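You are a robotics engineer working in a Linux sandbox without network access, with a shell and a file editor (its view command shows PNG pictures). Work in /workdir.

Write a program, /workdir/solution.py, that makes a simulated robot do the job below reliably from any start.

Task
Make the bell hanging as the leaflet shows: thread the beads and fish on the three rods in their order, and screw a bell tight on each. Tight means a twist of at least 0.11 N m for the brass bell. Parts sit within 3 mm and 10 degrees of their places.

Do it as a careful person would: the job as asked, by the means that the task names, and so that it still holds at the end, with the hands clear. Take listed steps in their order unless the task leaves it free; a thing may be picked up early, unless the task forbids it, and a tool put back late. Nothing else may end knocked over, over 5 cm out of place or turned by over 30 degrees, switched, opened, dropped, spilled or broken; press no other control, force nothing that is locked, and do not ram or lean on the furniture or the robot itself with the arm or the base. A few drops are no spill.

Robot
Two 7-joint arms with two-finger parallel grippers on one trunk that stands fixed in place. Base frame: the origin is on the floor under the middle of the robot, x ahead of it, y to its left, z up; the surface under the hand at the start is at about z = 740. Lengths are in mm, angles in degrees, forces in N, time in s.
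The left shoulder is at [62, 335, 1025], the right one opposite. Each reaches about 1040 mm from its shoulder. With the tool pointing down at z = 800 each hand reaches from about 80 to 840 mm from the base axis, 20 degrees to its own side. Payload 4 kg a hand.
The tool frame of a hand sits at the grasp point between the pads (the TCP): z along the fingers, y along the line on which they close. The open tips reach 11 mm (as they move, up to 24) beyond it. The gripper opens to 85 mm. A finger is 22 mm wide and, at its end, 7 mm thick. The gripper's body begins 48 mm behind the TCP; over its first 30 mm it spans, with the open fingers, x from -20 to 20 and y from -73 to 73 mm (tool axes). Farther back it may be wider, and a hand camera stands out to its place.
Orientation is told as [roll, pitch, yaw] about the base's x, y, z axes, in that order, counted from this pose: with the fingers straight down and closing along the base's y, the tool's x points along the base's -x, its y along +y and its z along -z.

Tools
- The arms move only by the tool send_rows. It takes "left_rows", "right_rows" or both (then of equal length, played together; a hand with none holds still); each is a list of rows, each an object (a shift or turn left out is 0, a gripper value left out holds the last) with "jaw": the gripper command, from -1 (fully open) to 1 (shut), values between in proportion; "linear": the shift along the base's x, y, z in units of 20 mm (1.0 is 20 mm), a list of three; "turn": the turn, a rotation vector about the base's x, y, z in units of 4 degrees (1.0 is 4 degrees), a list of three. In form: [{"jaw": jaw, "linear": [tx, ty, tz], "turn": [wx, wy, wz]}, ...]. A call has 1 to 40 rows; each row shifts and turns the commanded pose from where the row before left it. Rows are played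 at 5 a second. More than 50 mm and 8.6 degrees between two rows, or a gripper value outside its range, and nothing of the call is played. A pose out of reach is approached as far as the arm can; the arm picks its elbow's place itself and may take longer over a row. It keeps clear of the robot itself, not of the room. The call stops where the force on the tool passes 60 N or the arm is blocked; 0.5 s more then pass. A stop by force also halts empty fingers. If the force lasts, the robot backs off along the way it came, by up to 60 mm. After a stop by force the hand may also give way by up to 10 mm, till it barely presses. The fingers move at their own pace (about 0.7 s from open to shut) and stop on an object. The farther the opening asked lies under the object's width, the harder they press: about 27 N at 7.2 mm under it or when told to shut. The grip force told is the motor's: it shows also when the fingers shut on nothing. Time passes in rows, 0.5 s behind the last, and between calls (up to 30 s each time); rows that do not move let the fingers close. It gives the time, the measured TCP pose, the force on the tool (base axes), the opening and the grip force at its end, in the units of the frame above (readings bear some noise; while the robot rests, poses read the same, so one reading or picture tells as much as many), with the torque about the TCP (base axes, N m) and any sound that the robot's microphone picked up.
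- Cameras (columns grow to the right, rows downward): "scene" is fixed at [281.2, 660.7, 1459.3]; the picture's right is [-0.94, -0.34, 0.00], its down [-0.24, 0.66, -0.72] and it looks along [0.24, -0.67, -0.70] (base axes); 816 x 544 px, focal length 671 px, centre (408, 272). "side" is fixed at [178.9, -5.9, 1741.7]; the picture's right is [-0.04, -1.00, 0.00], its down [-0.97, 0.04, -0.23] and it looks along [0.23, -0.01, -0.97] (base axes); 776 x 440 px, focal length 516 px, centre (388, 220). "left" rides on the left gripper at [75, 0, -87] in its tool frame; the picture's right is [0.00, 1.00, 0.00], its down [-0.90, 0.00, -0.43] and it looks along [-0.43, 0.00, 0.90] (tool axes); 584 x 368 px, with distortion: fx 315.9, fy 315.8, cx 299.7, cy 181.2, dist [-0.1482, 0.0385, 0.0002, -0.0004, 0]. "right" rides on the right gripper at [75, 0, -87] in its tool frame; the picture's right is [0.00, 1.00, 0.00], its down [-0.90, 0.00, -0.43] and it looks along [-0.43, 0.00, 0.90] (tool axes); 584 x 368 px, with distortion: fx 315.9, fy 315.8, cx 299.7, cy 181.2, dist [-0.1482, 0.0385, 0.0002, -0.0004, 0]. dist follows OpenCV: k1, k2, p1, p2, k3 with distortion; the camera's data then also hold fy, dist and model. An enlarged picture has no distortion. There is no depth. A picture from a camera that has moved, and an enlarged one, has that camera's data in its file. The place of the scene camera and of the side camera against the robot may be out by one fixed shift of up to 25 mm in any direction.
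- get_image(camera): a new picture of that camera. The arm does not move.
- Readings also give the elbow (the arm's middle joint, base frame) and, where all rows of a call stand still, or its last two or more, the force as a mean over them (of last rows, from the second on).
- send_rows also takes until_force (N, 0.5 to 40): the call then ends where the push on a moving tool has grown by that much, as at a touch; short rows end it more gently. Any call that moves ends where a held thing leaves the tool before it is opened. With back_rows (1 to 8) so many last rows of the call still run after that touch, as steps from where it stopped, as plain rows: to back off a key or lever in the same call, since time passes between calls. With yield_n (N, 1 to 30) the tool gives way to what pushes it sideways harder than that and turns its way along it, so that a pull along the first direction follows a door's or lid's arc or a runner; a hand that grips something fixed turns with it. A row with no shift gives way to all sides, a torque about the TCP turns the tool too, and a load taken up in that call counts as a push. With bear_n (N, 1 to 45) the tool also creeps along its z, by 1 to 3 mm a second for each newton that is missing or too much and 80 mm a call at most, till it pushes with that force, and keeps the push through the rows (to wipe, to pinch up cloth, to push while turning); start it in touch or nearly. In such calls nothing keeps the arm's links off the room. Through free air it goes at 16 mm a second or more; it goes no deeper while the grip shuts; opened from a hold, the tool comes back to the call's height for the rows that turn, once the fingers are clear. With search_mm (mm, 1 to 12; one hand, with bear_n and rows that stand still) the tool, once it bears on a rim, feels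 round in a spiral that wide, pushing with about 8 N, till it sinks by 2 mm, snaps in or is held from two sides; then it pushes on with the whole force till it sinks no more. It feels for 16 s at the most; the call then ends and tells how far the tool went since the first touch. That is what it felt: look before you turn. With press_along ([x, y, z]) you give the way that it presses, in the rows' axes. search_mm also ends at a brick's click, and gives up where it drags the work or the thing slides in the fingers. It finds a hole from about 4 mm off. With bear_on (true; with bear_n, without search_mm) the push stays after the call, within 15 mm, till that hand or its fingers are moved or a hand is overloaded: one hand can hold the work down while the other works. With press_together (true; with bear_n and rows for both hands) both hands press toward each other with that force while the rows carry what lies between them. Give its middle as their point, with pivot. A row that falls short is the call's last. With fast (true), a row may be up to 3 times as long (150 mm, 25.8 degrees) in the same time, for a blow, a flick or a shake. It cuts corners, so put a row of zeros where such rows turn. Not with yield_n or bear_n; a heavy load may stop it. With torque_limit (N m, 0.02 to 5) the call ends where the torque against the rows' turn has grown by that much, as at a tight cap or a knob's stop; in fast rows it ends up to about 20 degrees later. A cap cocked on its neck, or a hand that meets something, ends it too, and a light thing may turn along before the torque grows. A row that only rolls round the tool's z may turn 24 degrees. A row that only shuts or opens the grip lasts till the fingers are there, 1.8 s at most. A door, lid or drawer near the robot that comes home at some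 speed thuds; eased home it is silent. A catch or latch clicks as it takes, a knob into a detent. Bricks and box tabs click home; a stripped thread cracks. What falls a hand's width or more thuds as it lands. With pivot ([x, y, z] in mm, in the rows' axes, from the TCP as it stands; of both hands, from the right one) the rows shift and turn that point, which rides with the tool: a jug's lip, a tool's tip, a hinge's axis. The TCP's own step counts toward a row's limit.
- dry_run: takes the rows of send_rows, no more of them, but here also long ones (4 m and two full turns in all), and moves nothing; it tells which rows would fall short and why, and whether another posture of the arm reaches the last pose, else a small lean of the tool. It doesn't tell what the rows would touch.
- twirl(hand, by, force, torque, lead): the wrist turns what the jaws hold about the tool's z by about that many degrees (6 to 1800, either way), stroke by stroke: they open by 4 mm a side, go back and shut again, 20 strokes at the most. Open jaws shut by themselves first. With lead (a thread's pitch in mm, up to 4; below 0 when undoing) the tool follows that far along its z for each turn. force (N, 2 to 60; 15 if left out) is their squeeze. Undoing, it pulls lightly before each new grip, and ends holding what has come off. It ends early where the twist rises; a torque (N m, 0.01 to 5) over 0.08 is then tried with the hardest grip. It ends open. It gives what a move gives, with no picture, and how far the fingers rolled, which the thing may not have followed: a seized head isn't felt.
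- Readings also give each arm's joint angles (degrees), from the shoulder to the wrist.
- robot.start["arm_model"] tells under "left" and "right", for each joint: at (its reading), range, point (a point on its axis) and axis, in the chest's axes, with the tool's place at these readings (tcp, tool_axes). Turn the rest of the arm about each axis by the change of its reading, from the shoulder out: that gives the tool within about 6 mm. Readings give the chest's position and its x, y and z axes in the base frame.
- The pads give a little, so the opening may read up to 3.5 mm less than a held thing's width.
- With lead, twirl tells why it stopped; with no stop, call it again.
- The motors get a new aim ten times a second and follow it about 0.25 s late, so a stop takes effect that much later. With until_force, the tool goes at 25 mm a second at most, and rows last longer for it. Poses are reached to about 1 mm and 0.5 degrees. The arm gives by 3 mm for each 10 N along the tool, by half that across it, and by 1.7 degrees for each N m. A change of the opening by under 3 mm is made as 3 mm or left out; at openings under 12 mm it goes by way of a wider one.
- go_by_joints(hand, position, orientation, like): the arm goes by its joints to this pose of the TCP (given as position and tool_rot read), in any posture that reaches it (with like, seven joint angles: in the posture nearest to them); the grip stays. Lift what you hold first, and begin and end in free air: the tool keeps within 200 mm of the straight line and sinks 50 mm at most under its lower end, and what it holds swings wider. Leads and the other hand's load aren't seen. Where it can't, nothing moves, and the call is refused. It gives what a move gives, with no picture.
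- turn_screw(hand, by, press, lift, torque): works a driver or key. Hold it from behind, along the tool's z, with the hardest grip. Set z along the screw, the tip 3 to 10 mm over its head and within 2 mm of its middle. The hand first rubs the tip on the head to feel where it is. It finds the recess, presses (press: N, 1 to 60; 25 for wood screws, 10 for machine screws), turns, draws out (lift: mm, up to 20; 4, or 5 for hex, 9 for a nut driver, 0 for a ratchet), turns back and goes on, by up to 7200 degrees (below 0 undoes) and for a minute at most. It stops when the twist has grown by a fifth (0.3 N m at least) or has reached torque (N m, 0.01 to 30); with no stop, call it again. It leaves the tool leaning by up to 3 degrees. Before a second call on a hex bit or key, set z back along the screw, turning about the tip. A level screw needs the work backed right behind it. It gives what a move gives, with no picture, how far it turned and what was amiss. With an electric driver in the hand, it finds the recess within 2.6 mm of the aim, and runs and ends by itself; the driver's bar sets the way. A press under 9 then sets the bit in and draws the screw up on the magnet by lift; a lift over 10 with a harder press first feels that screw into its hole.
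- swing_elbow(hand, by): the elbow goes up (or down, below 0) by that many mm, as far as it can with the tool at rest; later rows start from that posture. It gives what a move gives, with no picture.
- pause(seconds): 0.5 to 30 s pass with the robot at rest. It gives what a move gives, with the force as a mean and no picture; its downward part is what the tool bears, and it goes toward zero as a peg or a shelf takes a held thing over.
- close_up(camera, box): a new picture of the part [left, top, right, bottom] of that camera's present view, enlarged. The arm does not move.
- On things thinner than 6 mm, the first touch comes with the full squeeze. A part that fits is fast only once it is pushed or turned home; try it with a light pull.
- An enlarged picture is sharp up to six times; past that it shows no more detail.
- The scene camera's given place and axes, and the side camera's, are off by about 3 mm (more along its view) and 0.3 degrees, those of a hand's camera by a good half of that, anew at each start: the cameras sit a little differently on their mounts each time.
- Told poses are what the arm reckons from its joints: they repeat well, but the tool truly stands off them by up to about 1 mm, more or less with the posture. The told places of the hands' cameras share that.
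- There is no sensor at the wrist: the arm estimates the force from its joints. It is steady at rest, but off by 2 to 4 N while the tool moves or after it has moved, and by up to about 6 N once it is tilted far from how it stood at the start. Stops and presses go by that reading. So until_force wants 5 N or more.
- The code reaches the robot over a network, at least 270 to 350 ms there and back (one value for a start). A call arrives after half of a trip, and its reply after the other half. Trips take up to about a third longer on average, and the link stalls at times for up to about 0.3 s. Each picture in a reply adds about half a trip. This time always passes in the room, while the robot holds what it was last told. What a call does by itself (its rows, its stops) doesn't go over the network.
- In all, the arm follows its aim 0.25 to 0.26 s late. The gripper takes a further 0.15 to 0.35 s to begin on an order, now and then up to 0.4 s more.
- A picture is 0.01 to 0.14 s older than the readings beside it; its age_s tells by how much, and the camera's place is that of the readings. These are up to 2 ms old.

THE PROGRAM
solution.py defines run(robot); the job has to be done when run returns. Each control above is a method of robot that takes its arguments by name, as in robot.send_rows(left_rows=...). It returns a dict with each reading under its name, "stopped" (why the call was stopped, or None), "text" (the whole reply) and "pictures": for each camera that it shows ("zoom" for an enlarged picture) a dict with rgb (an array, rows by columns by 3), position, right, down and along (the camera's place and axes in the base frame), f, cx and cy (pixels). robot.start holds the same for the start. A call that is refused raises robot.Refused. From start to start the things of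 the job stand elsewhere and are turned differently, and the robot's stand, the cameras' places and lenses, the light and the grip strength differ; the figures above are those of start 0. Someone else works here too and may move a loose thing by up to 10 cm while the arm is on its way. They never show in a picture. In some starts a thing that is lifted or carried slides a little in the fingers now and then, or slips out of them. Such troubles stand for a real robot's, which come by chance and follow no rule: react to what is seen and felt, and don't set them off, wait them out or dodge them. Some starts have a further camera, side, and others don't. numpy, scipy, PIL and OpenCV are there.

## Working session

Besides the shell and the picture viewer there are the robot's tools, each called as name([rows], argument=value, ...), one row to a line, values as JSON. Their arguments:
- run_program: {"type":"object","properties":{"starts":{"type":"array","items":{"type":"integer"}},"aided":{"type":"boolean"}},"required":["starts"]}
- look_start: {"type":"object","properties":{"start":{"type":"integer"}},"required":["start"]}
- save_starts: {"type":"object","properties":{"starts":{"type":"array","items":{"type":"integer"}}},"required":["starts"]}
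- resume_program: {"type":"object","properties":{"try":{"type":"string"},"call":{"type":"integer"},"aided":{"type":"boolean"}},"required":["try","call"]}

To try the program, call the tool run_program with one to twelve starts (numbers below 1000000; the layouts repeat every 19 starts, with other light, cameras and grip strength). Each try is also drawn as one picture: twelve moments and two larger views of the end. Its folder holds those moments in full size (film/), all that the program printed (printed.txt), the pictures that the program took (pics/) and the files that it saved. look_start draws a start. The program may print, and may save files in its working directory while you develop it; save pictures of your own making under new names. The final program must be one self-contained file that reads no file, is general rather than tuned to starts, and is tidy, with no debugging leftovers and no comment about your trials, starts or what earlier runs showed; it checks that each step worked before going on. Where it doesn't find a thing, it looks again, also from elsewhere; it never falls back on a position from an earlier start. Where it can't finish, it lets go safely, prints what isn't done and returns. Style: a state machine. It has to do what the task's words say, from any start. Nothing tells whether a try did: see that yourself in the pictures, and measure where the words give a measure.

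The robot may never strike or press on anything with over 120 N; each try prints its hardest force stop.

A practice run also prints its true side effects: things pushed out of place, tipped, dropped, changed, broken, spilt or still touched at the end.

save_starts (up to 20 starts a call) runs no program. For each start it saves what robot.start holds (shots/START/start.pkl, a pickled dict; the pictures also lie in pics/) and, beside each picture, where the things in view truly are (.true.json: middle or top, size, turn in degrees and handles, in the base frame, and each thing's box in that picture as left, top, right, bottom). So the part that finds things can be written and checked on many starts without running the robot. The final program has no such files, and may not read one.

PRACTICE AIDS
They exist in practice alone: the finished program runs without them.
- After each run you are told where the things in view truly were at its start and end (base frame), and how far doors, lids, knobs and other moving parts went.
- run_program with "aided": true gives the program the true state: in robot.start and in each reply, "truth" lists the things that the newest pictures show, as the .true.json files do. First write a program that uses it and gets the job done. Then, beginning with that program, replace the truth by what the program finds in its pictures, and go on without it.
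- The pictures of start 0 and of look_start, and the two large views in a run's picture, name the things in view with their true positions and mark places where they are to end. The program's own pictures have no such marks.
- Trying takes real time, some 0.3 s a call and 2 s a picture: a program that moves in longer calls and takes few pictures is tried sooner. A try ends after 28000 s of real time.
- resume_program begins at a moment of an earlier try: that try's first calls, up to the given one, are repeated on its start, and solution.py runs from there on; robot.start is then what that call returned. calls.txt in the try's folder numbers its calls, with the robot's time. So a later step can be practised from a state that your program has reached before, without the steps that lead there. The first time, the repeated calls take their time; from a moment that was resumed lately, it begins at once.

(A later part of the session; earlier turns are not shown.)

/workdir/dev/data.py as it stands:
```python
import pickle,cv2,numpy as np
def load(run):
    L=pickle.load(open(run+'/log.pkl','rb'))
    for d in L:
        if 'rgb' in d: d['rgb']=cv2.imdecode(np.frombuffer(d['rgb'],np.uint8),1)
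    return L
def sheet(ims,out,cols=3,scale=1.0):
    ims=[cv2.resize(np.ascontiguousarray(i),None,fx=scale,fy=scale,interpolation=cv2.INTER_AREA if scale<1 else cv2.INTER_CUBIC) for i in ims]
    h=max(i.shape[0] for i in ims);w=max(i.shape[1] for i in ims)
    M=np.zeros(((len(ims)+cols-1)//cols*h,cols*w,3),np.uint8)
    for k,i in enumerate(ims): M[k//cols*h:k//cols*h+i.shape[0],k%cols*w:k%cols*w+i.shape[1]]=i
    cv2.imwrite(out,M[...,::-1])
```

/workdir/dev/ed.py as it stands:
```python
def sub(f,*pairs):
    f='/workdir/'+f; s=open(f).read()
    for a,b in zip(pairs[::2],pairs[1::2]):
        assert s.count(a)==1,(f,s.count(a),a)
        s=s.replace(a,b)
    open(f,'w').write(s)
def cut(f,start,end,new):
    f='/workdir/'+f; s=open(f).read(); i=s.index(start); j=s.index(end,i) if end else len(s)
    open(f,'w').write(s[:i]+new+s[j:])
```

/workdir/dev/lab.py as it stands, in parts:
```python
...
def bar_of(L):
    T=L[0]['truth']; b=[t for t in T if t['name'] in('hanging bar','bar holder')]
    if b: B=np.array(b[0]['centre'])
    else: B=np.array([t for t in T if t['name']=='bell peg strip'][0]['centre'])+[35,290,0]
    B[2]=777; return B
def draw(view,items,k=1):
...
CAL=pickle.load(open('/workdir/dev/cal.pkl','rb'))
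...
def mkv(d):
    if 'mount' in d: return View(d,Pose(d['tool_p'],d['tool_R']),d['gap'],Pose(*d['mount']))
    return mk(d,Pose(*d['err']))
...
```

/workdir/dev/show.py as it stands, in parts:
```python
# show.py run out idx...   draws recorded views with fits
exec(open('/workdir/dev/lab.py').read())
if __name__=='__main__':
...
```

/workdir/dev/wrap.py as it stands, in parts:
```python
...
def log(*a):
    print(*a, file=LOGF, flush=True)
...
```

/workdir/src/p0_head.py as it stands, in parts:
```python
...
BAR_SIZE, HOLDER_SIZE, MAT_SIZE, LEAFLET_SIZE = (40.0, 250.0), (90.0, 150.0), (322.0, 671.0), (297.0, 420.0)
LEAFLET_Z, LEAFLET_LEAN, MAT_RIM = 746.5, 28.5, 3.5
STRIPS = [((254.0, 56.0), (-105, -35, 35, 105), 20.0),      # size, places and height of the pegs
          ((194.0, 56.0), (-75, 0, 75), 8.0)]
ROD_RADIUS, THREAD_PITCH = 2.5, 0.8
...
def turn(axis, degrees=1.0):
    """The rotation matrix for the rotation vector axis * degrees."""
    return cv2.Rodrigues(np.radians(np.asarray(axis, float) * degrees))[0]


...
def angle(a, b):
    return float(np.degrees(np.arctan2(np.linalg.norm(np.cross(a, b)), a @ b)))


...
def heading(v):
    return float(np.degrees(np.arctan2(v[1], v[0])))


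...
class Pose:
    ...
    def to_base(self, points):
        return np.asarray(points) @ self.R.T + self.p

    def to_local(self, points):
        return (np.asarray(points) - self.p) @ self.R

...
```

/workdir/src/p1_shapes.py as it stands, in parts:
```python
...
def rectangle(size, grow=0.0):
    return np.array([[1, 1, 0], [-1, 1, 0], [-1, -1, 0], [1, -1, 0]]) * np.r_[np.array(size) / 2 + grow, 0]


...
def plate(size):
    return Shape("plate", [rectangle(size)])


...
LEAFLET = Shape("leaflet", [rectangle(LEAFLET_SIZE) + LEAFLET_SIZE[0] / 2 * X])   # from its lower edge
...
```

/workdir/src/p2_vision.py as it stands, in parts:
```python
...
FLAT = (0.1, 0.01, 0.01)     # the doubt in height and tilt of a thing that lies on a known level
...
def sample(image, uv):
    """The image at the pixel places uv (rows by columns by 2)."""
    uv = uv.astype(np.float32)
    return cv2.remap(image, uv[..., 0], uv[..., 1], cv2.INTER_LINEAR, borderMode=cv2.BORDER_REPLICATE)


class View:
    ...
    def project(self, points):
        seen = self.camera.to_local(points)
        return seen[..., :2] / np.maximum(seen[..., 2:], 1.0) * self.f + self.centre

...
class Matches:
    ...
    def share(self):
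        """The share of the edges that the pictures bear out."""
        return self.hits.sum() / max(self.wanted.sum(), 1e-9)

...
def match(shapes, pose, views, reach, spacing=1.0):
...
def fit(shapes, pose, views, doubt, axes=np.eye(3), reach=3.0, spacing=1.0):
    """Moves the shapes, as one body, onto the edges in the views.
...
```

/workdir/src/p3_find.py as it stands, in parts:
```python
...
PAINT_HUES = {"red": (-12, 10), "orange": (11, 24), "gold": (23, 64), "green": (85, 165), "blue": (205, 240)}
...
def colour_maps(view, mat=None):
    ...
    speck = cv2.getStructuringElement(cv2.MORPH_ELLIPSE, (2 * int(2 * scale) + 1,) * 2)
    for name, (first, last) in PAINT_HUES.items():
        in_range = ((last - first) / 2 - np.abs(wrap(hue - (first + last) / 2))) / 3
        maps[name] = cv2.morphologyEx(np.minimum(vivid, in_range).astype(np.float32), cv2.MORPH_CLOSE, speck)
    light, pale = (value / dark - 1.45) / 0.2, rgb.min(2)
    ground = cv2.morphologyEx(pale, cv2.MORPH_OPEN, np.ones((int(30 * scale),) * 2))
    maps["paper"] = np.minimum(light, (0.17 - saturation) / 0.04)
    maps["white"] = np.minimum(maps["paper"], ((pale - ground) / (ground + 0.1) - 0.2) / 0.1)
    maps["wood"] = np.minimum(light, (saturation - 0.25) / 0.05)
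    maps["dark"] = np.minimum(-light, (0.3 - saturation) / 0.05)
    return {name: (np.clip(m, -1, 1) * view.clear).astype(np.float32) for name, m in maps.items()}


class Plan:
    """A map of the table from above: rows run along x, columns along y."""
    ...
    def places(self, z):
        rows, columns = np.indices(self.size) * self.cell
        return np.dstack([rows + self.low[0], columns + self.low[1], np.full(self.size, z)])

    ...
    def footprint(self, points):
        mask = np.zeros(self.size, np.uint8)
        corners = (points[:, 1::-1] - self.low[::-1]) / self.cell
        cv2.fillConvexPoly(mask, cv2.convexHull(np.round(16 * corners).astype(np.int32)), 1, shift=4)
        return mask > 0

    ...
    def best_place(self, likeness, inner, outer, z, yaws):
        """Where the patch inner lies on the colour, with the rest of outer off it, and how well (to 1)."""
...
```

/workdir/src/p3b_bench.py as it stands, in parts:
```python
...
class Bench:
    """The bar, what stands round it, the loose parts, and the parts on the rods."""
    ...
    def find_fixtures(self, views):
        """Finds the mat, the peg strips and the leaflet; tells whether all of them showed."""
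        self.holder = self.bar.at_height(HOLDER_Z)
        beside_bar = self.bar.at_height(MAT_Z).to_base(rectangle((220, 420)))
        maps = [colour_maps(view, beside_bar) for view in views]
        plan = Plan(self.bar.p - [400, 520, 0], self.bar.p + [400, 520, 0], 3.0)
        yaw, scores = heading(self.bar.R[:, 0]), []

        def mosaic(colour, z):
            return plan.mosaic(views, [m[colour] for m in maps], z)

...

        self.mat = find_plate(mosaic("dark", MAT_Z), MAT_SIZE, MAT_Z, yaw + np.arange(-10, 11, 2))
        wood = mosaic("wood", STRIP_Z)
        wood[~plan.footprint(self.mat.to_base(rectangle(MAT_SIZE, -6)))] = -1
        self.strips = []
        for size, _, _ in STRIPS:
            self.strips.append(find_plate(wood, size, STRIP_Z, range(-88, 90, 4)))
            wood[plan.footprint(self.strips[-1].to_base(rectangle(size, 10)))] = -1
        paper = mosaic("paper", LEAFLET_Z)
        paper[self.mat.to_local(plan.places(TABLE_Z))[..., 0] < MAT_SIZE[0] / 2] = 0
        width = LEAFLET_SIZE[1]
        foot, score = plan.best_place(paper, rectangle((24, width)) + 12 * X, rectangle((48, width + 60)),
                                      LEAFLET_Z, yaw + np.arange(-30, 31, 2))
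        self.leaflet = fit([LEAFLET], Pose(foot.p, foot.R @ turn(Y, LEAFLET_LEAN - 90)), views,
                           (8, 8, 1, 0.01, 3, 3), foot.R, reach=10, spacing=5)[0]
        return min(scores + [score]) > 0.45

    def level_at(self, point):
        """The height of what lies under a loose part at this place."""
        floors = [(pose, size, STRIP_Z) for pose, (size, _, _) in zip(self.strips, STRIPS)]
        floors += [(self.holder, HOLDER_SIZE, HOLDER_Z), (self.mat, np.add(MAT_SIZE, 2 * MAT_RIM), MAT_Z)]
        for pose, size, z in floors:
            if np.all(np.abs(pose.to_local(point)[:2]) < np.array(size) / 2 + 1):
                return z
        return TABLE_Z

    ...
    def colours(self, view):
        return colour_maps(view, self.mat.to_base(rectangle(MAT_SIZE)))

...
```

```bash
cd /workdir; cat > /tmp/t13.py <<'E'
exec(open('/workdir/dev/lab.py').read())
import os
SUR={}
for r in sorted(glob.glob('/workdir/runs/01[0-38]_*')):
    if not os.path.exists(r+'/log.pkl'): continue
    L=load(r)
    tags=[d['tag'] for d in L if 'tag' in d]
    if 'leaf' in tags:
        views=[d for d in L if d.get('tag') in('survey','leaf')]; bar=Pose(bar_of(L))
        for d in views:
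            if 'err' not in d: d['err']=CAL[r,d['side']]
    else:
        idx=[i for i,d in enumerate(L) if d.get('tag')=='survey'][:9]
        if not idx: continue
        views=[L[i] for i in idx]; bar=Pose(*views[0]['bar'])
    SUR[os.path.basename(r)]=(views,(bar.p,bar.R)); print(r,len(views))
pickle.dump(SUR,open('/workdir/dev/surveys.pkl','wb'))
E
python /tmp/t13.py
cat > /tmp/t14.py <<'E'
exec(open('/workdir/dev/lab.py').read())
SUR=pickle.load(open('/workdir/dev/surveys.pkl','rb')); ims=[]
for r,(V,bar) in SUR.items():
    views=[mkv(d) for d in V]; b=Bench(Pose(*bar)); sc=[]
    bp=Plan.best_place
    def bp2(s,*a,**k):
        r=bp(s,*a,**k); sc.append(round(r[1],2)); return r
    Plan.best_place=bp2
    ok=b.find_fixtures(views); Plan.best_place=bp
    print(r,ok,sc,b.leaflet.p-b.bar.p*[1,1,0],round(heading(b.leaflet.R[:,1])-90,1),round(angle(b.leaflet.R[:,0],Z),1),round(match([LEAFLET],b.leaflet,views,0.6,5).share(),2),'mat',b.mat.p-b.bar.p)
    im=draw(views[-1],[(LEAFLET,b.leaflet)]); cv2.putText(im,r,(5,15),0,.6,(0,255,0),2); ims.append(im)
sheet(ims,'view/a.png',cols=5,scale=0.65)
E
python /tmp/t14.py
```

```text
/workdir/runs/010_start22 10
/workdir/runs/010_start27 10
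/workdir/runs/011_start124 10
/workdir/runs/011_start144 10
/workdir/runs/011_start164 10
/workdir/runs/011_start20 10
/workdir/runs/011_start206 10
/workdir/runs/011_start226 10
/workdir/runs/011_start246 10
/workdir/runs/011_start40 10
/workdir/runs/011_start61 10
/workdir/runs/011_start81 10
/workdir/runs/012_start0 9
/workdir/runs/013_start39 9
/workdir/runs/013_start41 9
/workdir/runs/013_start43 9
/workdir/runs/013_start48 9
/workdir/runs/013_start50 9
/workdir/runs/013_start54 9
/workdir/runs/018_start48 9
/workdir/runs/018_start54 9
/workdir/runs/018_start58 9
/workdir/runs/018_start59 9
/workdir/runs/018_start61 9
/workdir/runs/018_start65 9
010_start22 True [0.71, 0.93, 0.87, 0.76] [173.92  69.87 746.86] 6.8 30.2 0.67 mat [-35.9    0.58 -29.  ]
010_start27 True [0.73, 0.92, 0.86, 0.79] [212.13  32.84 745.79] -0.6 27.8 0.7 mat [-35.71   0.08 -29.  ]
011_start124 True [0.72, 0.94, 0.85, 0.8] [183.21  59.15 744.61] -9.5 27.6 0.59 mat [-35.25   0.8  -29.  ]
011_start144 True [0.7, 0.98, 0.88, 0.83] [207.54  73.22 745.94] 5.3 28.5 0.68 mat [-35.05   0.19 -29.  ]
011_start164 True [0.71, 0.96, 0.91, 0.81] [197.96  45.55 748.99] 10.0 29.3 0.68 mat [-34.99   0.94 -29.  ]
011_start20 True [0.68, 0.92, 0.91, 0.82] [194.62  36.95 745.75] 0.6 28.2 0.71 mat [-34.77   0.42 -29.  ]
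011_start206 True [0.7, 0.98, 0.82, 0.77] [195.34  -2.45 745.88] 8.1 28.3 0.74 mat [-35.53   0.36 -29.  ]
011_start226 True [0.69, 0.9, 0.81, 0.8] [208.62 -16.78 747.82] 11.9 28.8 0.68 mat [-34.81  -0.08 -29.  ]
011_start246 True [0.71, 0.87, 0.79, 0.77] [176.16  27.35 748.48] 2.6 28.9 0.71 mat [-34.81  -0.22 -29.  ]
011_start40 True [0.72, 0.98, 0.76, 0.82] [210.    57.67 746.29] 1.9 28.3 0.72 mat [-33.75  -0.45 -29.  ]
011_start61 True [0.72, 0.94, 0.73, 0.74] [208.83  29.66 747.55] -9.5 28.5 0.76 mat [-35.4   -0.43 -29.  ]
011_start81 True [0.72, 0.94, 0.81, 0.73] [193.81  25.05 746.56] 6.9 28.4 0.57 mat [-35.15  -1.47 -29.  ]
012_start0 True [0.7, 0.96, 0.75, 0.54] [172.5   52.58 745.35] 0.9 27.6 0.6 mat [-35.17  -0.39 -29.  ]
013_start39 True [0.7, 0.95, 0.92, 0.84] [196.16  37.74 745.89] 0.8 27.9 0.65 mat [-33.92  -0.03 -29.  ]
013_start41 True [0.71, 0.9, 0.75, 0.69] [174.43  69.81 747.02] 6.9 29.9 0.7 mat [-35.35  -0.09 -29.  ]
013_start43 True [0.72, 0.96, 0.83, 0.67] [192.84  28.28 749.88] 6.8 29.9 0.62 mat [-33.82   0.56 -29.  ]
013_start48 True [0.72, 0.95, 0.85, 0.81] [182.54  59.57 747.48] -9.3 28.5 0.76 mat [-33.82   0.55 -29.  ]
013_start50 True [0.69, 0.98, 0.92, 0.75] [198.85  43.6  747.87] 9.7 30.3 0.7 mat [-35.15   0.09 -29.  ]
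013_start54 True [0.71, 0.91, 0.7, 0.47] [196.9   -4.61 745.67] 8.1 27.3 0.67 mat [-34.75  -0.67 -29.  ]
018_start48 True [0.73, 0.95, 0.82, 0.81] [181.19  58.99 748.49] -9.3 29.1 0.77 mat [-34.52  -0.13 -29.  ]
018_start54 True [0.71, 0.94, 0.7, 0.47] [196.8   -3.52 745.48] 8.2 27.4 0.66 mat [-34.24  -0.22 -29.  ]
018_start58 True [0.71, 0.92, 0.86, 0.52] [195.08  36.71 745.46] 0.5 27.8 0.74 mat [-34.54   0.3  -29.  ]
018_start59 False [0.71, 0.63, 0.69, 0.44] [303.3  -29.78 746.47] 2.1 35.3 0.23 mat [-34.52  -0.26 -29.  ]
018_start61 True [0.72, 0.87, 0.75, 0.65] [210.91  28.59 743.48] -9.5 27.0 0.79 mat [-34.99  -0.03 -29.  ]
018_start65 True [0.73, 0.86, 0.79, 0.58] [212.52  31.92 747.58] -0.6 28.1 0.71 mat [-33.83  -0.35 -29.  ]
```

View /workdir/view/a.png

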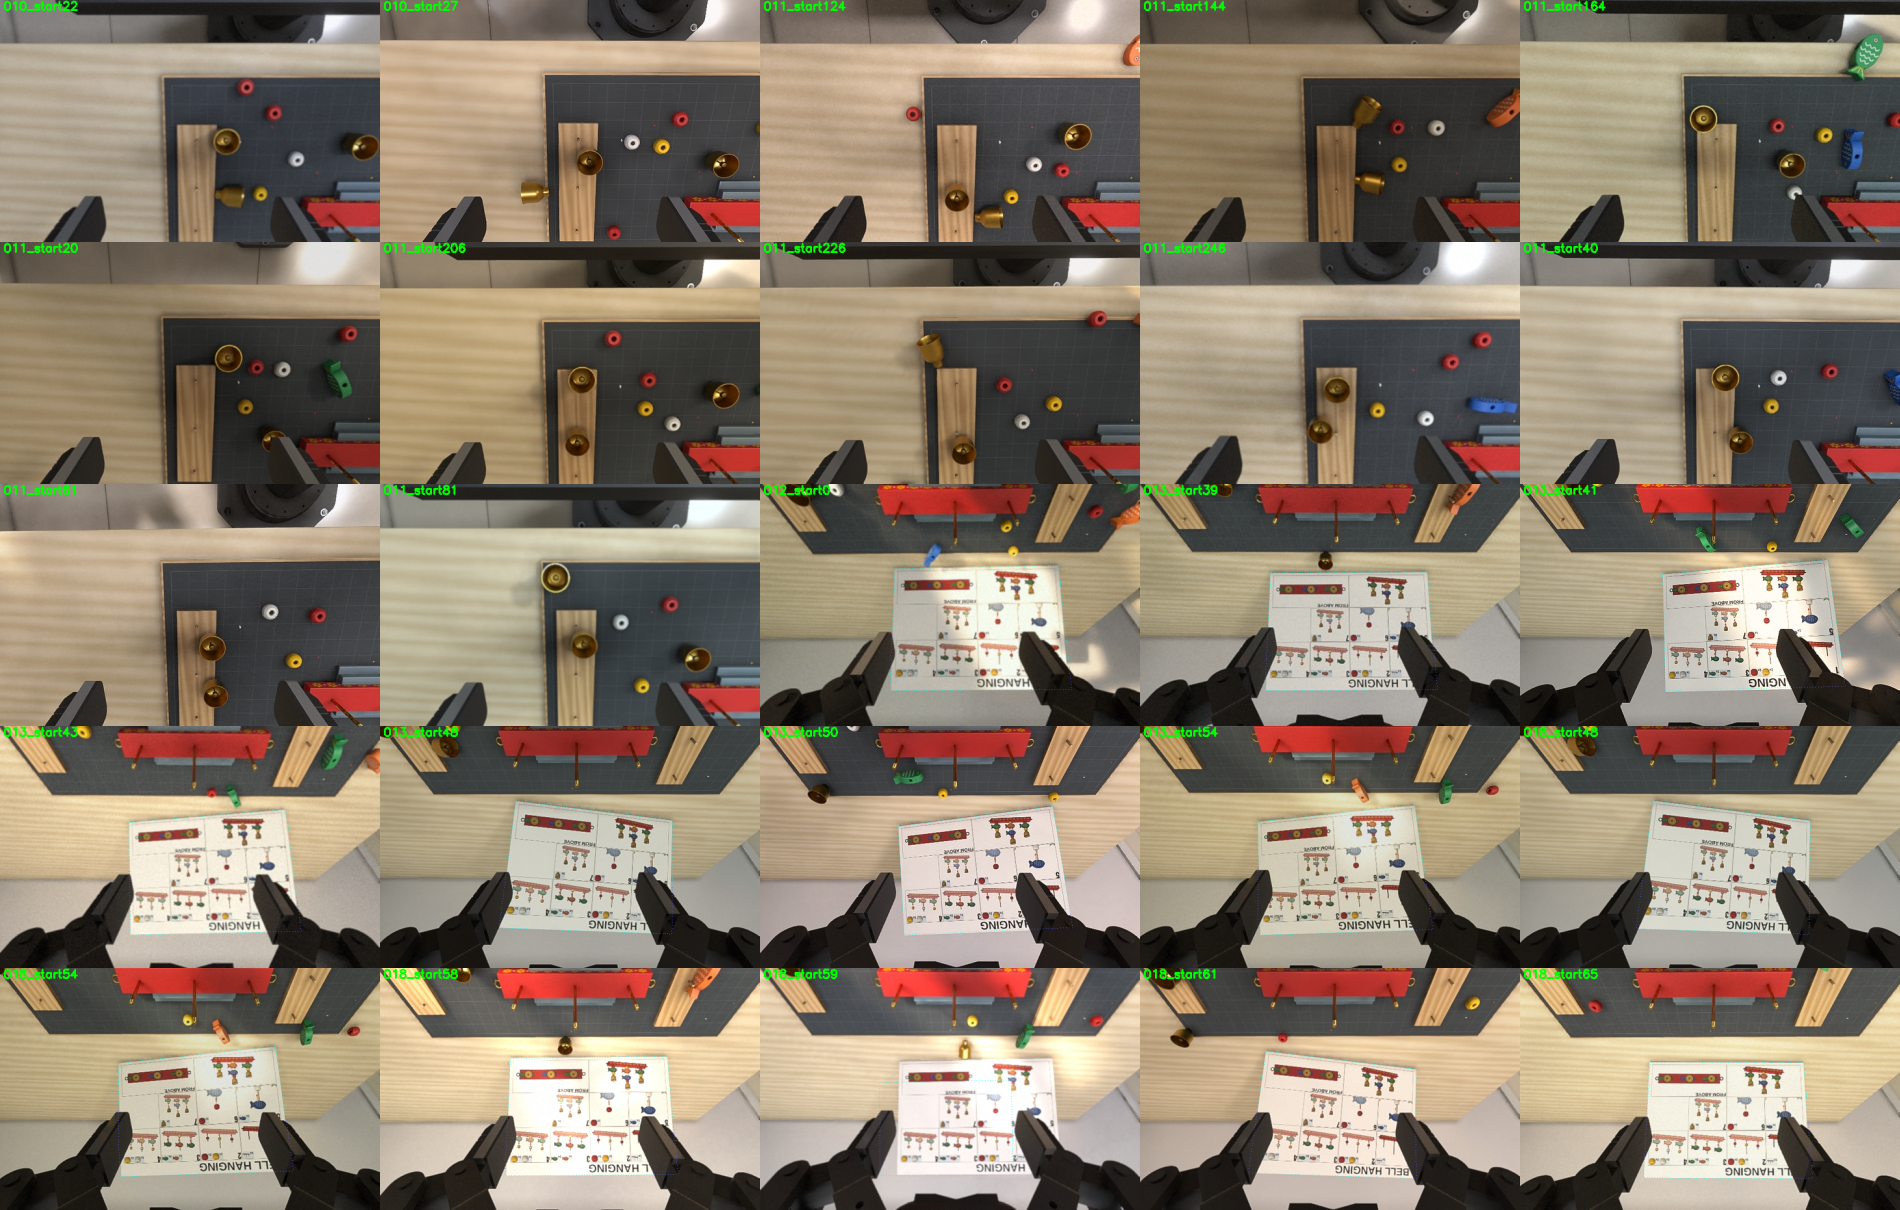

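```bash
cd /workdir; cat > /tmp/t15.py <<'E'
exec(open('/workdir/dev/lab.py').read())
SUR=pickle.load(open('/workdir/dev/surveys.pkl','rb')); ims=[]
for r in ['013_start48','018_start58','018_start61','012_start0']:
    V,bar=SUR[r]
    views=[mkv(d) for d in V]; b=Bench(Pose(*bar)); b.find_fixtures(views)
    u,w=np.meshgrid(np.arange(150,0,-1.),np.arange(210,-210,-1.),indexing='ij')
    P=b.leaflet.to_base(np.dstack([u,w,0*u])); v=views[-1]; uv=v.project(P)
    im=(sample(v.rgb,uv)*255).astype('u1'); red=sample(b.colours(v)['red'],uv)
    m=(red>0).astype('u1'); n,lab,st,c=cv2.connectedComponentsWithStats(cv2.morphologyEx(m,cv2.MORPH_CLOSE,np.ones((3,9))))
    k=1+st[1:,4].argmax(); x,y,W,H,_=st[k]; print(r,'u',150-y-H,150-y,'w',210-x-W,210-x)
    ims+=[im,np.dstack([((red+1)*127).astype('u1')]*3)]
sheet(ims,'view/a.png',cols=2,scale=1.6)
E
python /tmp/t15.py
```

```text
013_start48 u 32 57 w -95 -48
018_start58 u 33 57 w -155 -108
018_start61 u 14 35 w 51 151
012_start0 u 33 57 w -93 -48
```

View /workdir/view/a.png

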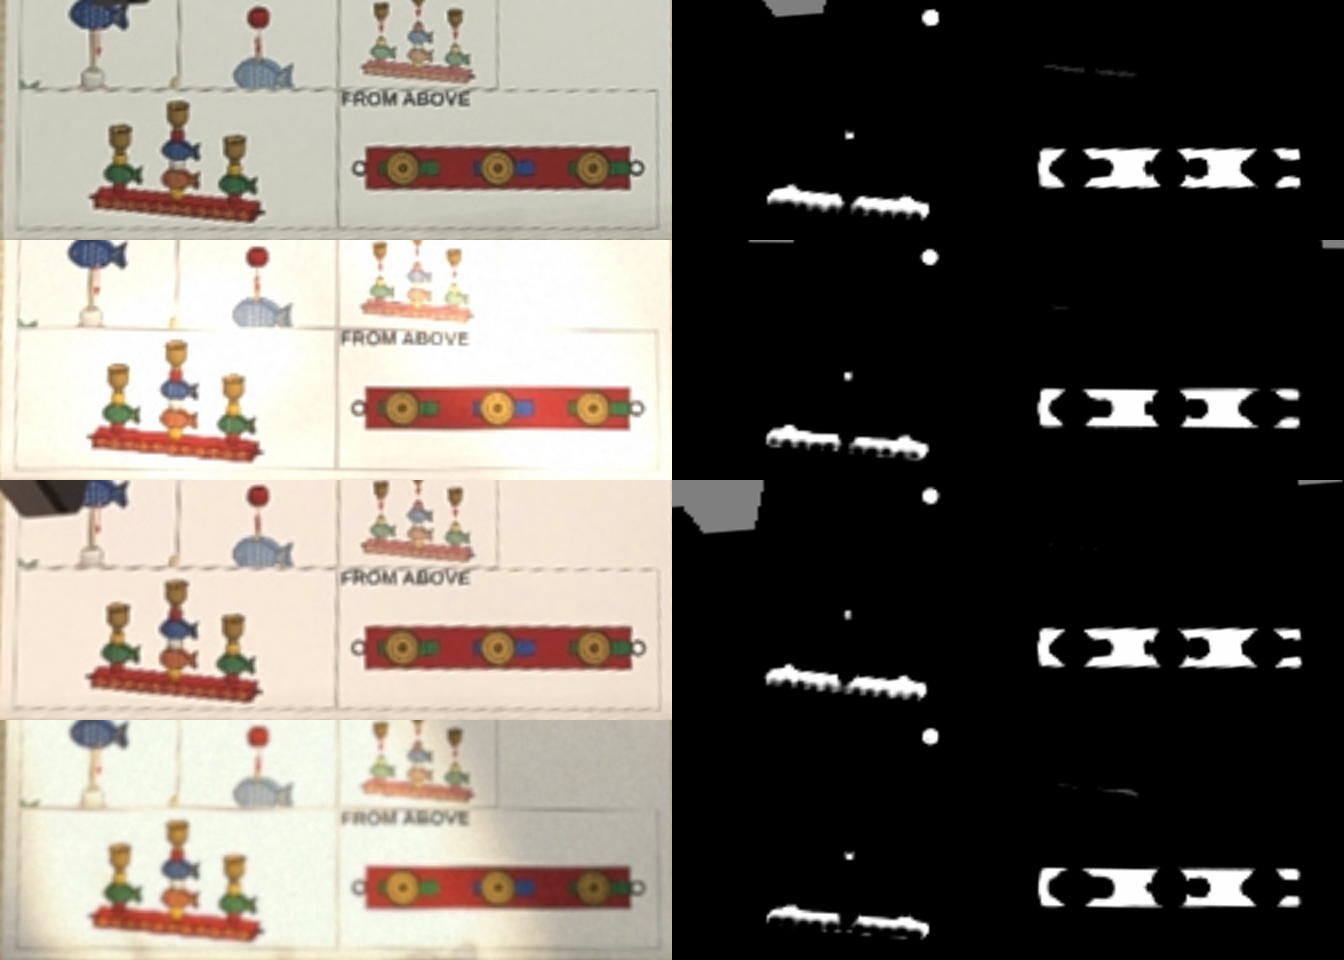

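```bash
cd /workdir; cat dev/ed.py; python - <<'E'
import sys; sys.path.insert(0,'dev')
from ed import *
sub('src/p0_head.py','LEAFLET_Z, LEAFLET_LEAN, MAT_RIM = 746.5, 28.5, 3.5\n','LEAFLET_Z, LEAFLET_LEAN, MAT_RIM = 746.5, 28.5, 3.5\nDRAWING_SIZE, DRAWING_PLACE = (26.0, 165.0), np.array([45.0, -101.5, 0.0])     # of the bar on the leaflet\n')
cut('src/p3b_bench.py','        paper = mosaic("paper", LEAFLET_Z)','    def level_at','''        lean = turn(Y, LEAFLET_LEAN - 90)
        z = LEAFLET_Z + (lean @ DRAWING_PLACE)[2]
        ink = plan.mosaic(views[-1:], [np.max([maps[-1][paint] for paint in PAINT_HUES], axis=0)], z)
        ink[self.mat.to_local(plan.places(z))[..., 0] < MAT_SIZE[0] / 2 + 20] = 0
        drawing, _ = plan.best_place(ink, rectangle(DRAWING_SIZE), rectangle(DRAWING_SIZE, 15), z,
                                     yaw + np.arange(-30, 31, 2))
        sheet = fit([plate(DRAWING_SIZE)], Pose(drawing.p, drawing.R @ lean), views, (8, 8, *FLAT, 3),
                    drawing.R, reach=6, spacing=4)[0] @ Pose(-DRAWING_PLACE)
        self.leaflet, found = fit([LEAFLET], sheet, views, (5, 5, 2, 0.01, 3, 2), drawing.R, reach=6, spacing=5)
        return min(*scores, found.share()) > 0.35

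''')
sub('src/p3b_bench.py','''        """Finds the mat, the peg strips and the leaflet; tells whether all of them showed."""''','''        """Finds the mat, the peg strips and the leaflet, which the last view faces; tells whether all showed."""''')
sub('src/p3_find.py','''    maps["wood"] = np.minimum(light, (saturation - 0.25) / 0.05)''','''    maps["wood"] = np.minimum(light, np.maximum(saturation - 0.25, value - 0.9) / 0.05)''')
E
sed -n 18,52p src/p3b_bench.py
sed -i "s/views=\[mkv(d) for d in V\]; b=/V=sorted(V,key=lambda d:d['tag']=='leaf'); views=[mkv(d) for d in V]; b=/" /tmp/t14.py; python /tmp/t14.py
```

```text
def sub(f,*pairs):
    f='/workdir/'+f; s=open(f).read()
    for a,b in zip(pairs[::2],pairs[1::2]):
        assert s.count(a)==1,(f,s.count(a),a)
        s=s.replace(a,b)
    open(f,'w').write(s)
def cut(f,start,end,new):
    f='/workdir/'+f; s=open(f).read(); i=s.index(start); j=s.index(end,i) if end else len(s)
    open(f,'w').write(s[:i]+new+s[j:])

    def __init__(self, bar):
        self.bar, self.holder = bar, bar.at_height(HOLDER_Z)
        self.mat, self.leaflet, self.strips = None, None, []
        self.loose, self.stacks = [], {rod: [] for rod in RODS}
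        self.plan = Plan(bar.p - [450, 650, 0], bar.p + [450, 650, 0], 1.0)

    def find_fixtures(self, views):
        """Finds the mat, the peg strips and the leaflet, which the last view faces; tells whether all showed."""
        self.holder = self.bar.at_height(HOLDER_Z)
        beside_bar = self.bar.at_height(MAT_Z).to_base(rectangle((220, 420)))
        maps = [colour_maps(view, beside_bar) for view in views]
        plan = Plan(self.bar.p - [400, 520, 0], self.bar.p + [400, 520, 0], 3.0)
        yaw, scores = heading(self.bar.R[:, 0]), []

        def mosaic(colour, z):
            return plan.mosaic(views, [m[colour] for m in maps], z)

        def find_plate(likeness, size, z, yaws):
            pose, score = plan.best_place(likeness, rectangle(size), rectangle(size, 15), z, yaws)
            scores.append(score)
            pose = fit([plate(size)], pose, views, (5, 5, *FLAT, 3), reach=6, spacing=4)[0]
            return levelled(pose, z)

        self.mat = find_plate(mosaic("dark", MAT_Z), MAT_SIZE, MAT_Z, yaw + np.arange(-10, 11, 2))
        wood = mosaic("wood", STRIP_Z)
        wood[~plan.footprint(self.mat.to_base(rectangle(MAT_SIZE, -6)))] = -1
        self.strips = []
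        for size, _, _ in STRIPS:
            self.strips.append(find_plate(wood, size, STRIP_Z, range(-88, 90, 4)))
            wood[plan.footprint(self.strips[-1].to_base(rectangle(size, 10)))] = -1
        lean = turn(Y, LEAFLET_LEAN - 90)
        z = LEAFLET_Z + (lean @ DRAWING_PLACE)[2]
        ink = plan.mosaic(views[-1:], [np.max([maps[-1][paint] for paint in PAINT_HUES], axis=0)], z)
        ink[self.mat.to_local(plan.places(z))[..., 0] < MAT_SIZE[0] / 2 + 20] = 0
010_start22 True [0.71, 0.93, 0.87, 0.52] [173.61  70.5  747.35] 6.8 29.2 0.65 mat [-35.9    0.58 -29.  ]
010_start27 True [0.73, 0.92, 0.86, 0.43] [212.04  32.83 745.94] -0.6 27.9 0.7 mat [-35.71   0.08 -29.  ]
011_start124 True [0.72, 0.94, 0.85, 0.55] [183.24  59.15 744.56] -9.5 27.5 0.59 mat [-35.25   0.8  -29.  ]
011_start144 True [0.7, 0.98, 0.88, 0.53] [207.55  73.22 745.92] 5.3 28.4 0.68 mat [-35.05   0.19 -29.  ]
011_start164 True [0.71, 0.96, 0.91, 0.51] [197.82  45.6  749.08] 10.0 29.3 0.68 mat [-34.99   0.94 -29.  ]
011_start20 True [0.68, 0.92, 0.91, 0.52] [194.61  36.96 745.75] 0.6 28.2 0.71 mat [-34.77   0.42 -29.  ]
011_start206 True [0.7, 0.98, 0.82, 0.51] [195.34  -2.42 745.9 ] 8.1 28.2 0.73 mat [-35.53   0.36 -29.  ]
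011_start226 True [0.69, 0.9, 0.81, 0.52] [208.54 -16.8  747.97] 11.8 28.9 0.67 mat [-34.81  -0.08 -29.  ]
011_start246 True [0.71, 0.87, 0.79, 0.55] [176.1   27.39 748.56] 2.6 29.0 0.71 mat [-34.81  -0.22 -29.  ]
011_start40 True [0.72, 0.98, 0.76, 0.47] [210.06  57.7  746.22] 1.9 28.2 0.72 mat [-33.75  -0.45 -29.  ]
011_start61 True [0.72, 0.94, 0.73, 0.49] [208.64  29.75 747.77] -9.6 28.7 0.77 mat [-35.4   -0.43 -29.  ]
011_start81 True [0.72, 0.94, 0.81, 0.51] [193.8   25.07 746.56] 6.9 28.4 0.57 mat [-35.15  -1.47 -29.  ]
012_start0 True [0.7, 0.96, 0.75, 0.6] [172.47  52.6  745.43] 0.9 27.7 0.6 mat [-35.17  -0.39 -29.  ]
013_start39 True [0.7, 0.95, 0.92, 0.53] [196.16  37.75 745.91] 0.9 27.9 0.65 mat [-33.92  -0.03 -29.  ]
013_start41 True [0.71, 0.9, 0.75, 0.56] [174.4   69.8  747.07] 6.8 29.9 0.7 mat [-35.35  -0.09 -29.  ]
013_start43 True [0.72, 0.97, 0.83, 0.52] [192.81  28.29 749.93] 6.8 29.9 0.62 mat [-33.82   0.56 -29.  ]
013_start48 True [0.72, 0.95, 0.85, 0.55] [182.53  59.57 747.51] -9.3 28.5 0.76 mat [-33.82   0.55 -29.  ]
013_start50 True [0.69, 0.98, 0.92, 0.48] [197.98  45.26 748.71] 9.8 29.5 0.68 mat [-35.15   0.09 -29.  ]
013_start54 True [0.71, 0.91, 0.7, 0.53] [197.1   -4.57 745.32] 8.2 27.1 0.67 mat [-34.75  -0.67 -29.  ]
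018_start48 True [0.73, 0.95, 0.82, 0.54] [181.18  58.99 748.51] -9.3 29.1 0.77 mat [-34.52  -0.13 -29.  ]
018_start54 True [0.71, 0.94, 0.7, 0.52] [196.96  -3.59 745.23] 8.2 27.2 0.66 mat [-34.24  -0.22 -29.  ]
018_start58 True [0.71, 0.93, 0.86, 0.48] [195.13  36.7  745.36] 0.5 27.8 0.75 mat [-34.54   0.3  -29.  ]
018_start59 True [0.71, 0.84, 0.69, 0.48] [208.6   58.18 744.93] 2.0 27.7 0.67 mat [-34.52  -0.26 -29.  ]
018_start61 True [0.72, 0.91, 0.75, 0.49] [210.96  28.56 743.4 ] -9.6 27.0 0.78 mat [-34.99  -0.03 -29.  ]
018_start65 True [0.73, 0.86, 0.79, 0.48] [212.4   31.96 747.79] -0.6 28.3 0.71 mat [-33.83  -0.35 -29.  ]
```

```bash
cd /workdir; cat > /tmp/t16.py <<'E'
exec(open('/workdir/dev/lab.py').read())
SUR=pickle.load(open('/workdir/dev/surveys.pkl','rb')); ims=[]
for r,(V,bar) in list(SUR.items())[::2]:
    V=sorted(V,key=lambda d:d['tag']=='leaf'); views=[mkv(d) for d in V]; b=Bench(Pose(*bar)); sc=[]
    bp=Plan.best_place
    def bp2(s,like,inner,outer,z,yaws):
        r=bp(s,like,inner,outer,z,yaws)
        if z>770:
            for size in ((26,165),(40,165),(50,170)):
                r1=bp(s,like,rectangle(size),rectangle(size,15),z,yaws)
                l2=like.copy(); l2[s.footprint(r[0].to_base(rectangle((60,200))))]=-1
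                sc.append((round(r1[1],2),round(bp(s,l2,rectangle(size),rectangle(size,15),z,yaws)[1],2)))
            ims.append(np.dstack([((like[180:,60:-60]+1)*127).astype('u1')]*3))
        return r
    Plan.best_place=bp2
    ok=b.find_fixtures(views); Plan.best_place=bp
    print(r,sc)
sheet(ims,'view/a.png',cols=4,scale=1.5)
E
python /tmp/t16.py
```

```text
010_start22 [(0.52, 0.22), (0.43, 0.2), (0.35, 0.2)]
011_start124 [(0.55, 0.26), (0.51, 0.21), (0.41, 0.2)]
011_start164 [(0.51, 0.26), (0.54, 0.22), (0.43, 0.2)]
011_start206 [(0.51, 0.26), (0.54, 0.22), (0.42, 0.2)]
011_start246 [(0.55, 0.22), (0.46, 0.2), (0.38, 0.2)]
011_start61 [(0.49, 0.27), (0.59, 0.23), (0.47, 0.2)]
012_start0 [(0.6, 0.22), (0.54, 0.2), (0.44, 0.2)]
013_start41 [(0.56, 0.22), (0.62, 0.21), (0.51, 0.2)]
013_start48 [(0.55, 0.27), (0.53, 0.21), (0.42, 0.2)]
013_start54 [(0.53, 0.25), (0.55, 0.21), (0.44, 0.2)]
018_start54 [(0.52, 0.26), (0.54, 0.21), (0.43, 0.2)]
018_start59 [(0.48, 0.22), (0.45, 0.21), (0.37, 0.2)]
018_start65 [(0.48, 0.24), (0.54, 0.21), (0.45, 0.2)]
```

View /workdir/view/a.png

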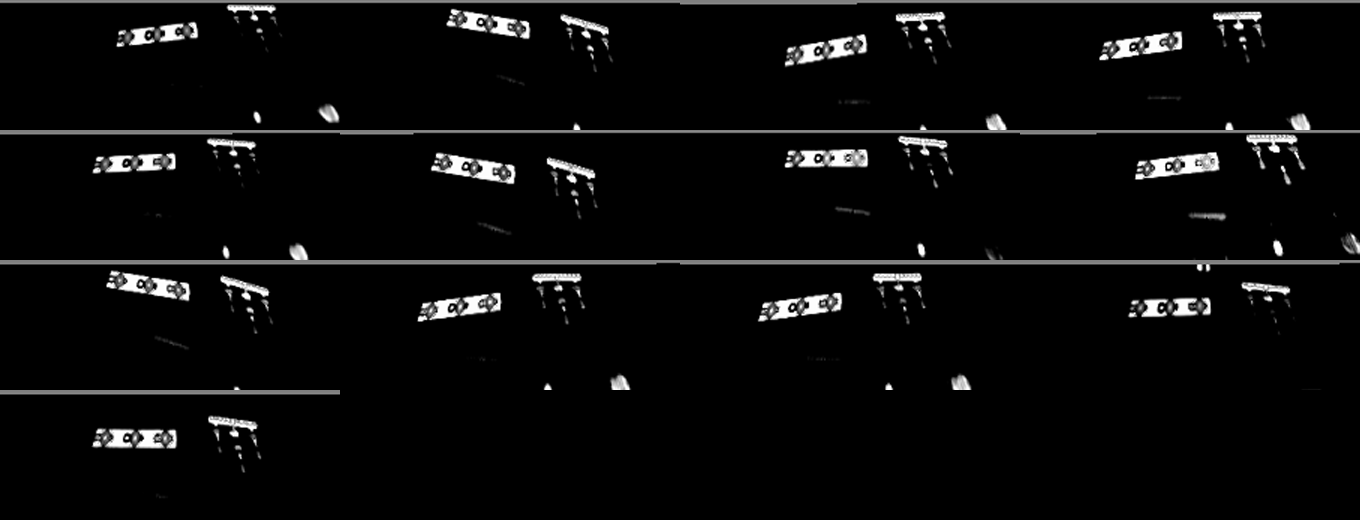

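```bash
cd /workdir; for r in 54 61 65 58 48; do echo == $r; grep -E "^TIGHTEN|twirl|EXC|stop " runs/018_start$r/log.txt | sed -n '/TIGHTEN/,$p' | grep -v TRUTH | cut -c1-210 | head -22; done
```

```text
== 54
TIGHTEN #481 t=783 
    stop twirl #489 None [450.8  98.6 878.6] [ 1.9  1.  -0.4] {'fingers rolled': 380.0, 'strokes': 3} 
    stop twirl #491 the grip shut on nothing [447.   97.5 874.6] [ 0.2  1.4 -0.1] {'fingers rolled': 0.0, 'strokes': 0} 
TIGHTEN #493 t=842 
    stop send_rows #501 stopped in row 4 (right hand): the force on the tool changed by as much as was asked; the commanded pose now l [454.5  97.7 902.6] [ 0.1 -0.2  2.9] {} 
    EXC Blocked the hand met something over the bell
TIGHTEN #503 t=857 
    stop send_rows #511 stopped in row 4 (right hand): the force on the tool changed by as much as was asked; the commanded pose now l [455.7  97.8 902. ] [0.9 0.2 4.4] {} 
    EXC Blocked the hand met something over the bell
TIGHTEN #513 t=871 
    stop send_rows #521 stopped in row 4 (right hand): the force on the tool changed by as much as was asked; the commanded pose now l [455.1  97.6 901.8] [0.3 0.7 3. ] {} 
    EXC Blocked the hand met something over the bell
TIGHTEN #523 t=884 
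    stop send_rows #531 stopped in row 5 (right hand): the force on the tool changed by as much as was asked; the commanded pose now l [456.8  97.6 900.5] [0.7 0.4 2.9] {} 
    EXC Blocked the hand met something over the bell
TIGHTEN #533 t=898 
    stop send_rows #541 stopped in row 5 (right hand): the force on the tool changed by as much as was asked; the commanded pose now l [455.5  97.6 901.5] [0.9 0.3 3.2] {} 
    EXC Blocked the hand met something over the bell
TIGHTEN #543 t=912 
    stop send_rows #551 stopped in row 5 (right hand): the force on the tool changed by as much as was asked; the commanded pose now l [455.7  98.1 901.1] [0.4 0.3 3.2] {} 
    EXC Blocked the hand met something over the bell
TIGHTEN #553 t=926 
== 61
TIGHTEN #485 t=789 
    stop twirl #493 None [501.5  48.5 878.1] [-1.   1.3  0.7] {'fingers rolled': 380.0, 'strokes': 3} 
    stop twirl #495 None [507.8  45.3 875.1] [ 0.7  0.4 -0.2] {'fingers rolled': 380.0, 'strokes': 4} 
    stop twirl #497 None [506.9  45.7 874.8] [ 0.4  0.7 -0.3] {'fingers rolled': 380.0, 'strokes': 3} 
    stop twirl #500 the twist at the wrist rose to the torque asked for [508.2  41.7 872.5] [ 0.   2.5 -0.4] {'fingers rolled': 302.0, 'strokes': 4} 
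TIGHTEN #556 t=1039 
    stop twirl #563 None [ 498.6 -137.8  878.4] [-0.6 -0.1  0.3] {'fingers rolled': 380.0, 'strokes': 3} 
    stop twirl #565 None [ 497.3 -140.1  877.7] [-0.6  0.4  0.1] {'fingers rolled': 380.0, 'strokes': 4} 
    stop twirl #567 None [ 498.4 -139.6  878. ] [-0.4 -0.1 -0.2] {'fingers rolled': 380.0, 'strokes': 3} 
    stop twirl #569 the twist at the wrist rose to the torque asked for [ 497.7 -140.1  874.6] [ 1.2 -0.1  0.2] {'fingers rolled': 302.0, 'strokes': 4} 
TIGHTEN #600 t=1241 
    stop twirl #608 None [502.2 -48.7 923.3] [ 0.   0.8 -0.2] {'fingers rolled': 380.0, 'strokes': 3} 
    stop twirl #610 None [503.7 -47.9 916.9] [ 0.4 -0.1 -0.2] {'fingers rolled': 380.0, 'strokes': 4} 
    stop twirl #612 None [502.2 -48.9 921.8] [1.2 1.4 0.6] {'fingers rolled': 380.0, 'strokes': 3} 
    stop twirl #614 the twist at the wrist rose to the torque asked for [503.4 -48.4 913.2] [1.  0.4 0.8] {'fingers rolled': 302.0, 'strokes': 4} 
    stop send_rows #632 stopped in row 16 (right hand): the force on the tool changed by as much as was asked; the commanded pose now  [470.5  27.1 813.8] [-2.7  2.9  0.3] {} 
    stop send_rows #644 stopped in row 16 (left hand): the force on the tool changed by as much as was asked; the commanded pose now l [465.6 -66.1 814.1] [ 0.1  1.  -0.1] {} 
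    stop send_rows #649 stopped in row 16 (left hand): the force on the tool changed by as much as was asked; the commanded pose now l [ 461.8 -125.6  812.2] [ 1.7  1.2 -0.6] {} 
TIGHTEN #758 t=1623 
    stop twirl #764 the twist at the wrist rose to the torque asked for [502.3 -50.4 920.8] [1.2 0.4 1.1] {'fingers rolled': 2.0, 'strokes': 2} 
== 65
TIGHTEN #467 t=749 
    stop twirl #473 None [500.9 100.6 879. ] [-1.2  0.6  0.3] {'fingers rolled': 380.0, 'strokes': 3} 
    stop twirl #475 None [508.1  92.3 873.6] [-1.2  1.2  1.1] {'fingers rolled': 380.0, 'strokes': 4} 
    stop twirl #477 None [510.5  92.6 877.8] [-0.1 -0.6  1.5] {'fingers rolled': 380.0, 'strokes': 3} 
    stop twirl #480 None [511.7  88.1 875. ] [-0.7 -0.1  1.2] {'fingers rolled': 380.0, 'strokes': 4} 
    stop twirl #482 the twist at the wrist rose to the torque asked for [509.1  95.5 875.8] [-2.1  1.1  1.4] {'fingers rolled': 72.0, 'strokes': 3} 
TIGHTEN #515 t=989 
    stop twirl #523 None [498.2 -82.3 877.8] [-1.1 -1.2  1.3] {'fingers rolled': 380.0, 'strokes': 3} 
    stop twirl #525 None [497.4 -82.5 877.7] [-0.3  0.   0.9] {'fingers rolled': 380.0, 'strokes': 4} 
    stop twirl #527 None [497.9 -82.6 876.7] [-1.  -1.4  1.4] {'fingers rolled': 380.0, 'strokes': 3} 
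    stop twirl #529 the twist at the wrist rose to the torque asked for [497.8 -83.5 877.1] [-0.2  0.3  0.7] {'fingers rolled': 302.0, 'strokes': 4} 
TIGHTEN #584 t=1232 
    stop twirl #592 None [507.7   6.2 924. ] [-1.6  1.   1.6] {'fingers rolled': 380.0, 'strokes': 3} 
    stop twirl #594 None [507.3   8.7 909.2] [-1.4 -1.3  1.4] {'fingers rolled': 380.0, 'strokes': 4} 
    stop twirl #596 None [507.2   7.  922.6] [-0.4 -0.1  1.4] {'fingers rolled': 380.0, 'strokes': 3} 
    stop twirl #598 the twist at the wrist rose to the torque asked for [507.4   5.6 913.4] [-1.7 -0.8  2. ] {'fingers rolled': 347.0, 'strokes': 5} 
    stop send_rows #615 stopped in row 15 (right hand): the force on the tool changed by as much as was asked; the commanded pose now  [481.4  87.  814.7] [-4.2 -0.8  0.1] {} 
    stop send_rows #636 stopped in row 15 (right hand): the force on the tool changed by as much as was asked; the commanded pose now  [462.7 -66.7 814.4] [-4.4  0.2  2.2] {} 
TIGHTEN #744 t=1634 
    stop twirl #750 the twist at the wrist rose to the torque asked for [506.5   3.2 919.9] [-2.8 -1.8  1. ] {'fingers rolled': 2.0, 'strokes': 2} 
== 58
TIGHTEN #463 t=904 
    stop twirl #471 None [700.9 101.8 878.1] [2.  0.6 0.3] {'fingers rolled': 380.0, 'strokes': 4} 
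    stop twirl #473 None [700.9 103.  878.5] [1.2 0.6 1.2] {'fingers rolled': 380.0, 'strokes': 4} 
    stop twirl #475 None [700.7 103.2 876.6] [1.5 0.8 1.8] {'fingers rolled': 380.0, 'strokes': 4} 
    stop twirl #477 the twist at the wrist rose to the torque asked for [700.9 101.5 876.1] [0.9 0.7 2.1] {'fingers rolled': 292.0, 'strokes': 5} 
TIGHTEN #513 t=1124 
    stop twirl #521 None [700.1 -77.9 878.8] [1.7 0.2 0.7] {'fingers rolled': 380.0, 'strokes': 3} 
    stop twirl #523 None [707.4 -82.3 877.1] [ 2.4 -0.1 -0.6] {'fingers rolled': 380.0, 'strokes': 4} 
    stop twirl #525 None [707.3 -83.5 877.6] [ 1.6 -0.7  0. ] {'fingers rolled': 380.0, 'strokes': 3} 
    stop twirl #528 the twist at the wrist rose to the torque asked for [708.2 -86.5 872.7] [ 3.5 -0.7  0.3] {'fingers rolled': 302.0, 'strokes': 4} 
    stop send_rows #555 None [699.3  12.  946.3] [2.  0.5 1. ] {'heard': 'thud'} .0, 1.0]]
    stop send_rows #556 None [699.2  11.7 947.2] [2.3 0.1 1.2] {'heard': 'thud'} .0, 1.0]]
== 48
TIGHTEN #551 t=944 
    stop twirl #558 None [550.1 251.1 878.1] [ 1.5  0.6 -1.2] {'fingers rolled': 380.0, 'strokes': 4} 
    stop twirl #560 None [550.2 251.9 878.3] [ 0.6  1.1 -1.7] {'fingers rolled': 380.0, 'strokes': 4} 
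    stop twirl #562 None [551.  252.8 877. ] [-0.1  0.1 -1.6] {'fingers rolled': 380.0, 'strokes': 4} 
    stop twirl #564 the twist at the wrist rose to the torque asked for [551.2 252.2 876.5] [ 0.3  0.3 -1.8] {'fingers rolled': 307.0, 'strokes': 5} 
TIGHTEN #596 t=1148 
    stop twirl #604 None [550.9  73.1 877.5] [-0.6  0.5 -1.6] {'fingers rolled': 380.0, 'strokes': 4} 
    stop twirl #606 None [551.1  72.7 877.1] [-0.1  0.9 -0.2] {'fingers rolled': 380.0, 'strokes': 4} 
    stop twirl #608 None [550.5  73.3 876.7] [-0.2  1.3 -1.8] {'fingers rolled': 380.0, 'strokes': 4} 
    stop twirl #610 the twist at the wrist rose to the torque asked for [550.1  72.8 876. ] [ 0.   1.2 -2.1] {'fingers rolled': 311.0, 'strokes': 5} 
TIGHTEN #665 t=1391 
    stop twirl #671 None [551.  163.5 924.2] [-0.8  1.2 -1.3] {'fingers rolled': 380.0, 'strokes': 4} 
    stop twirl #673 None [550.4 163.  923.4] [ 0.5  1.5 -1.7] {'fingers rolled': 380.0, 'strokes': 4} 
    stop twirl #675 None [550.6 163.  923.5] [-0.2  1.1 -1.8] {'fingers rolled': 380.0, 'strokes': 4} 
    stop twirl #677 the twist at the wrist rose to the torque asked for [550.5 162.6 922.4] [-0.5  0.4 -3.2] {'fingers rolled': 320.0, 'strokes': 5} 
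    stop send_rows #706 stopped in row 16 (right hand): the force on the tool changed by as much as was asked; the commanded pose now  [518.  147.4 812.1] [-3.3  0.6  0.2] {} 
    stop send_rows #744 stopped in row 16 (right hand): the force on the tool changed by as much as was asked; the commanded pose now  [519.4 137.4 858.5] [-1.4 -1.7 -1. ] {} 
TIGHTEN #756 t=1677 
    stop twirl #763 the twist at the wrist rose to the torque asked for [549.  162.6 921.3] [-0.4  0.7  1.3] {'fingers rolled': 2.0, 'strokes': 2} 
```

```bash
cd /workdir; head -5 runs/018_start54/calls.txt | cut -c1-300; grep -n -B3 -A3 twirl runs/018_start54/calls.txt | head -40 | cut -c1-330; ls runs/018_start54 | head
```

```text
1 4.0 s go_by_joints
2 4.3 s dry_run
3 7.8 s send_rows
4 14.6 s go_by_joints
5 14.9 s dry_run
486-486 789.1 s send_rows
487-487 790.2 s send_rows
488-488 792.4 s send_rows
489:489 816.5 s twirl
490-490 819.8 s send_rows
491:491 838.4 s twirl
492-492 840.0 s send_rows
493-493 841.8 s send_rows
494-494 842.8 s send_rows
calls.txt
film
film.png
log.pkl
log.txt
pics
printed.txt
snaps.pkl
solution.py
```

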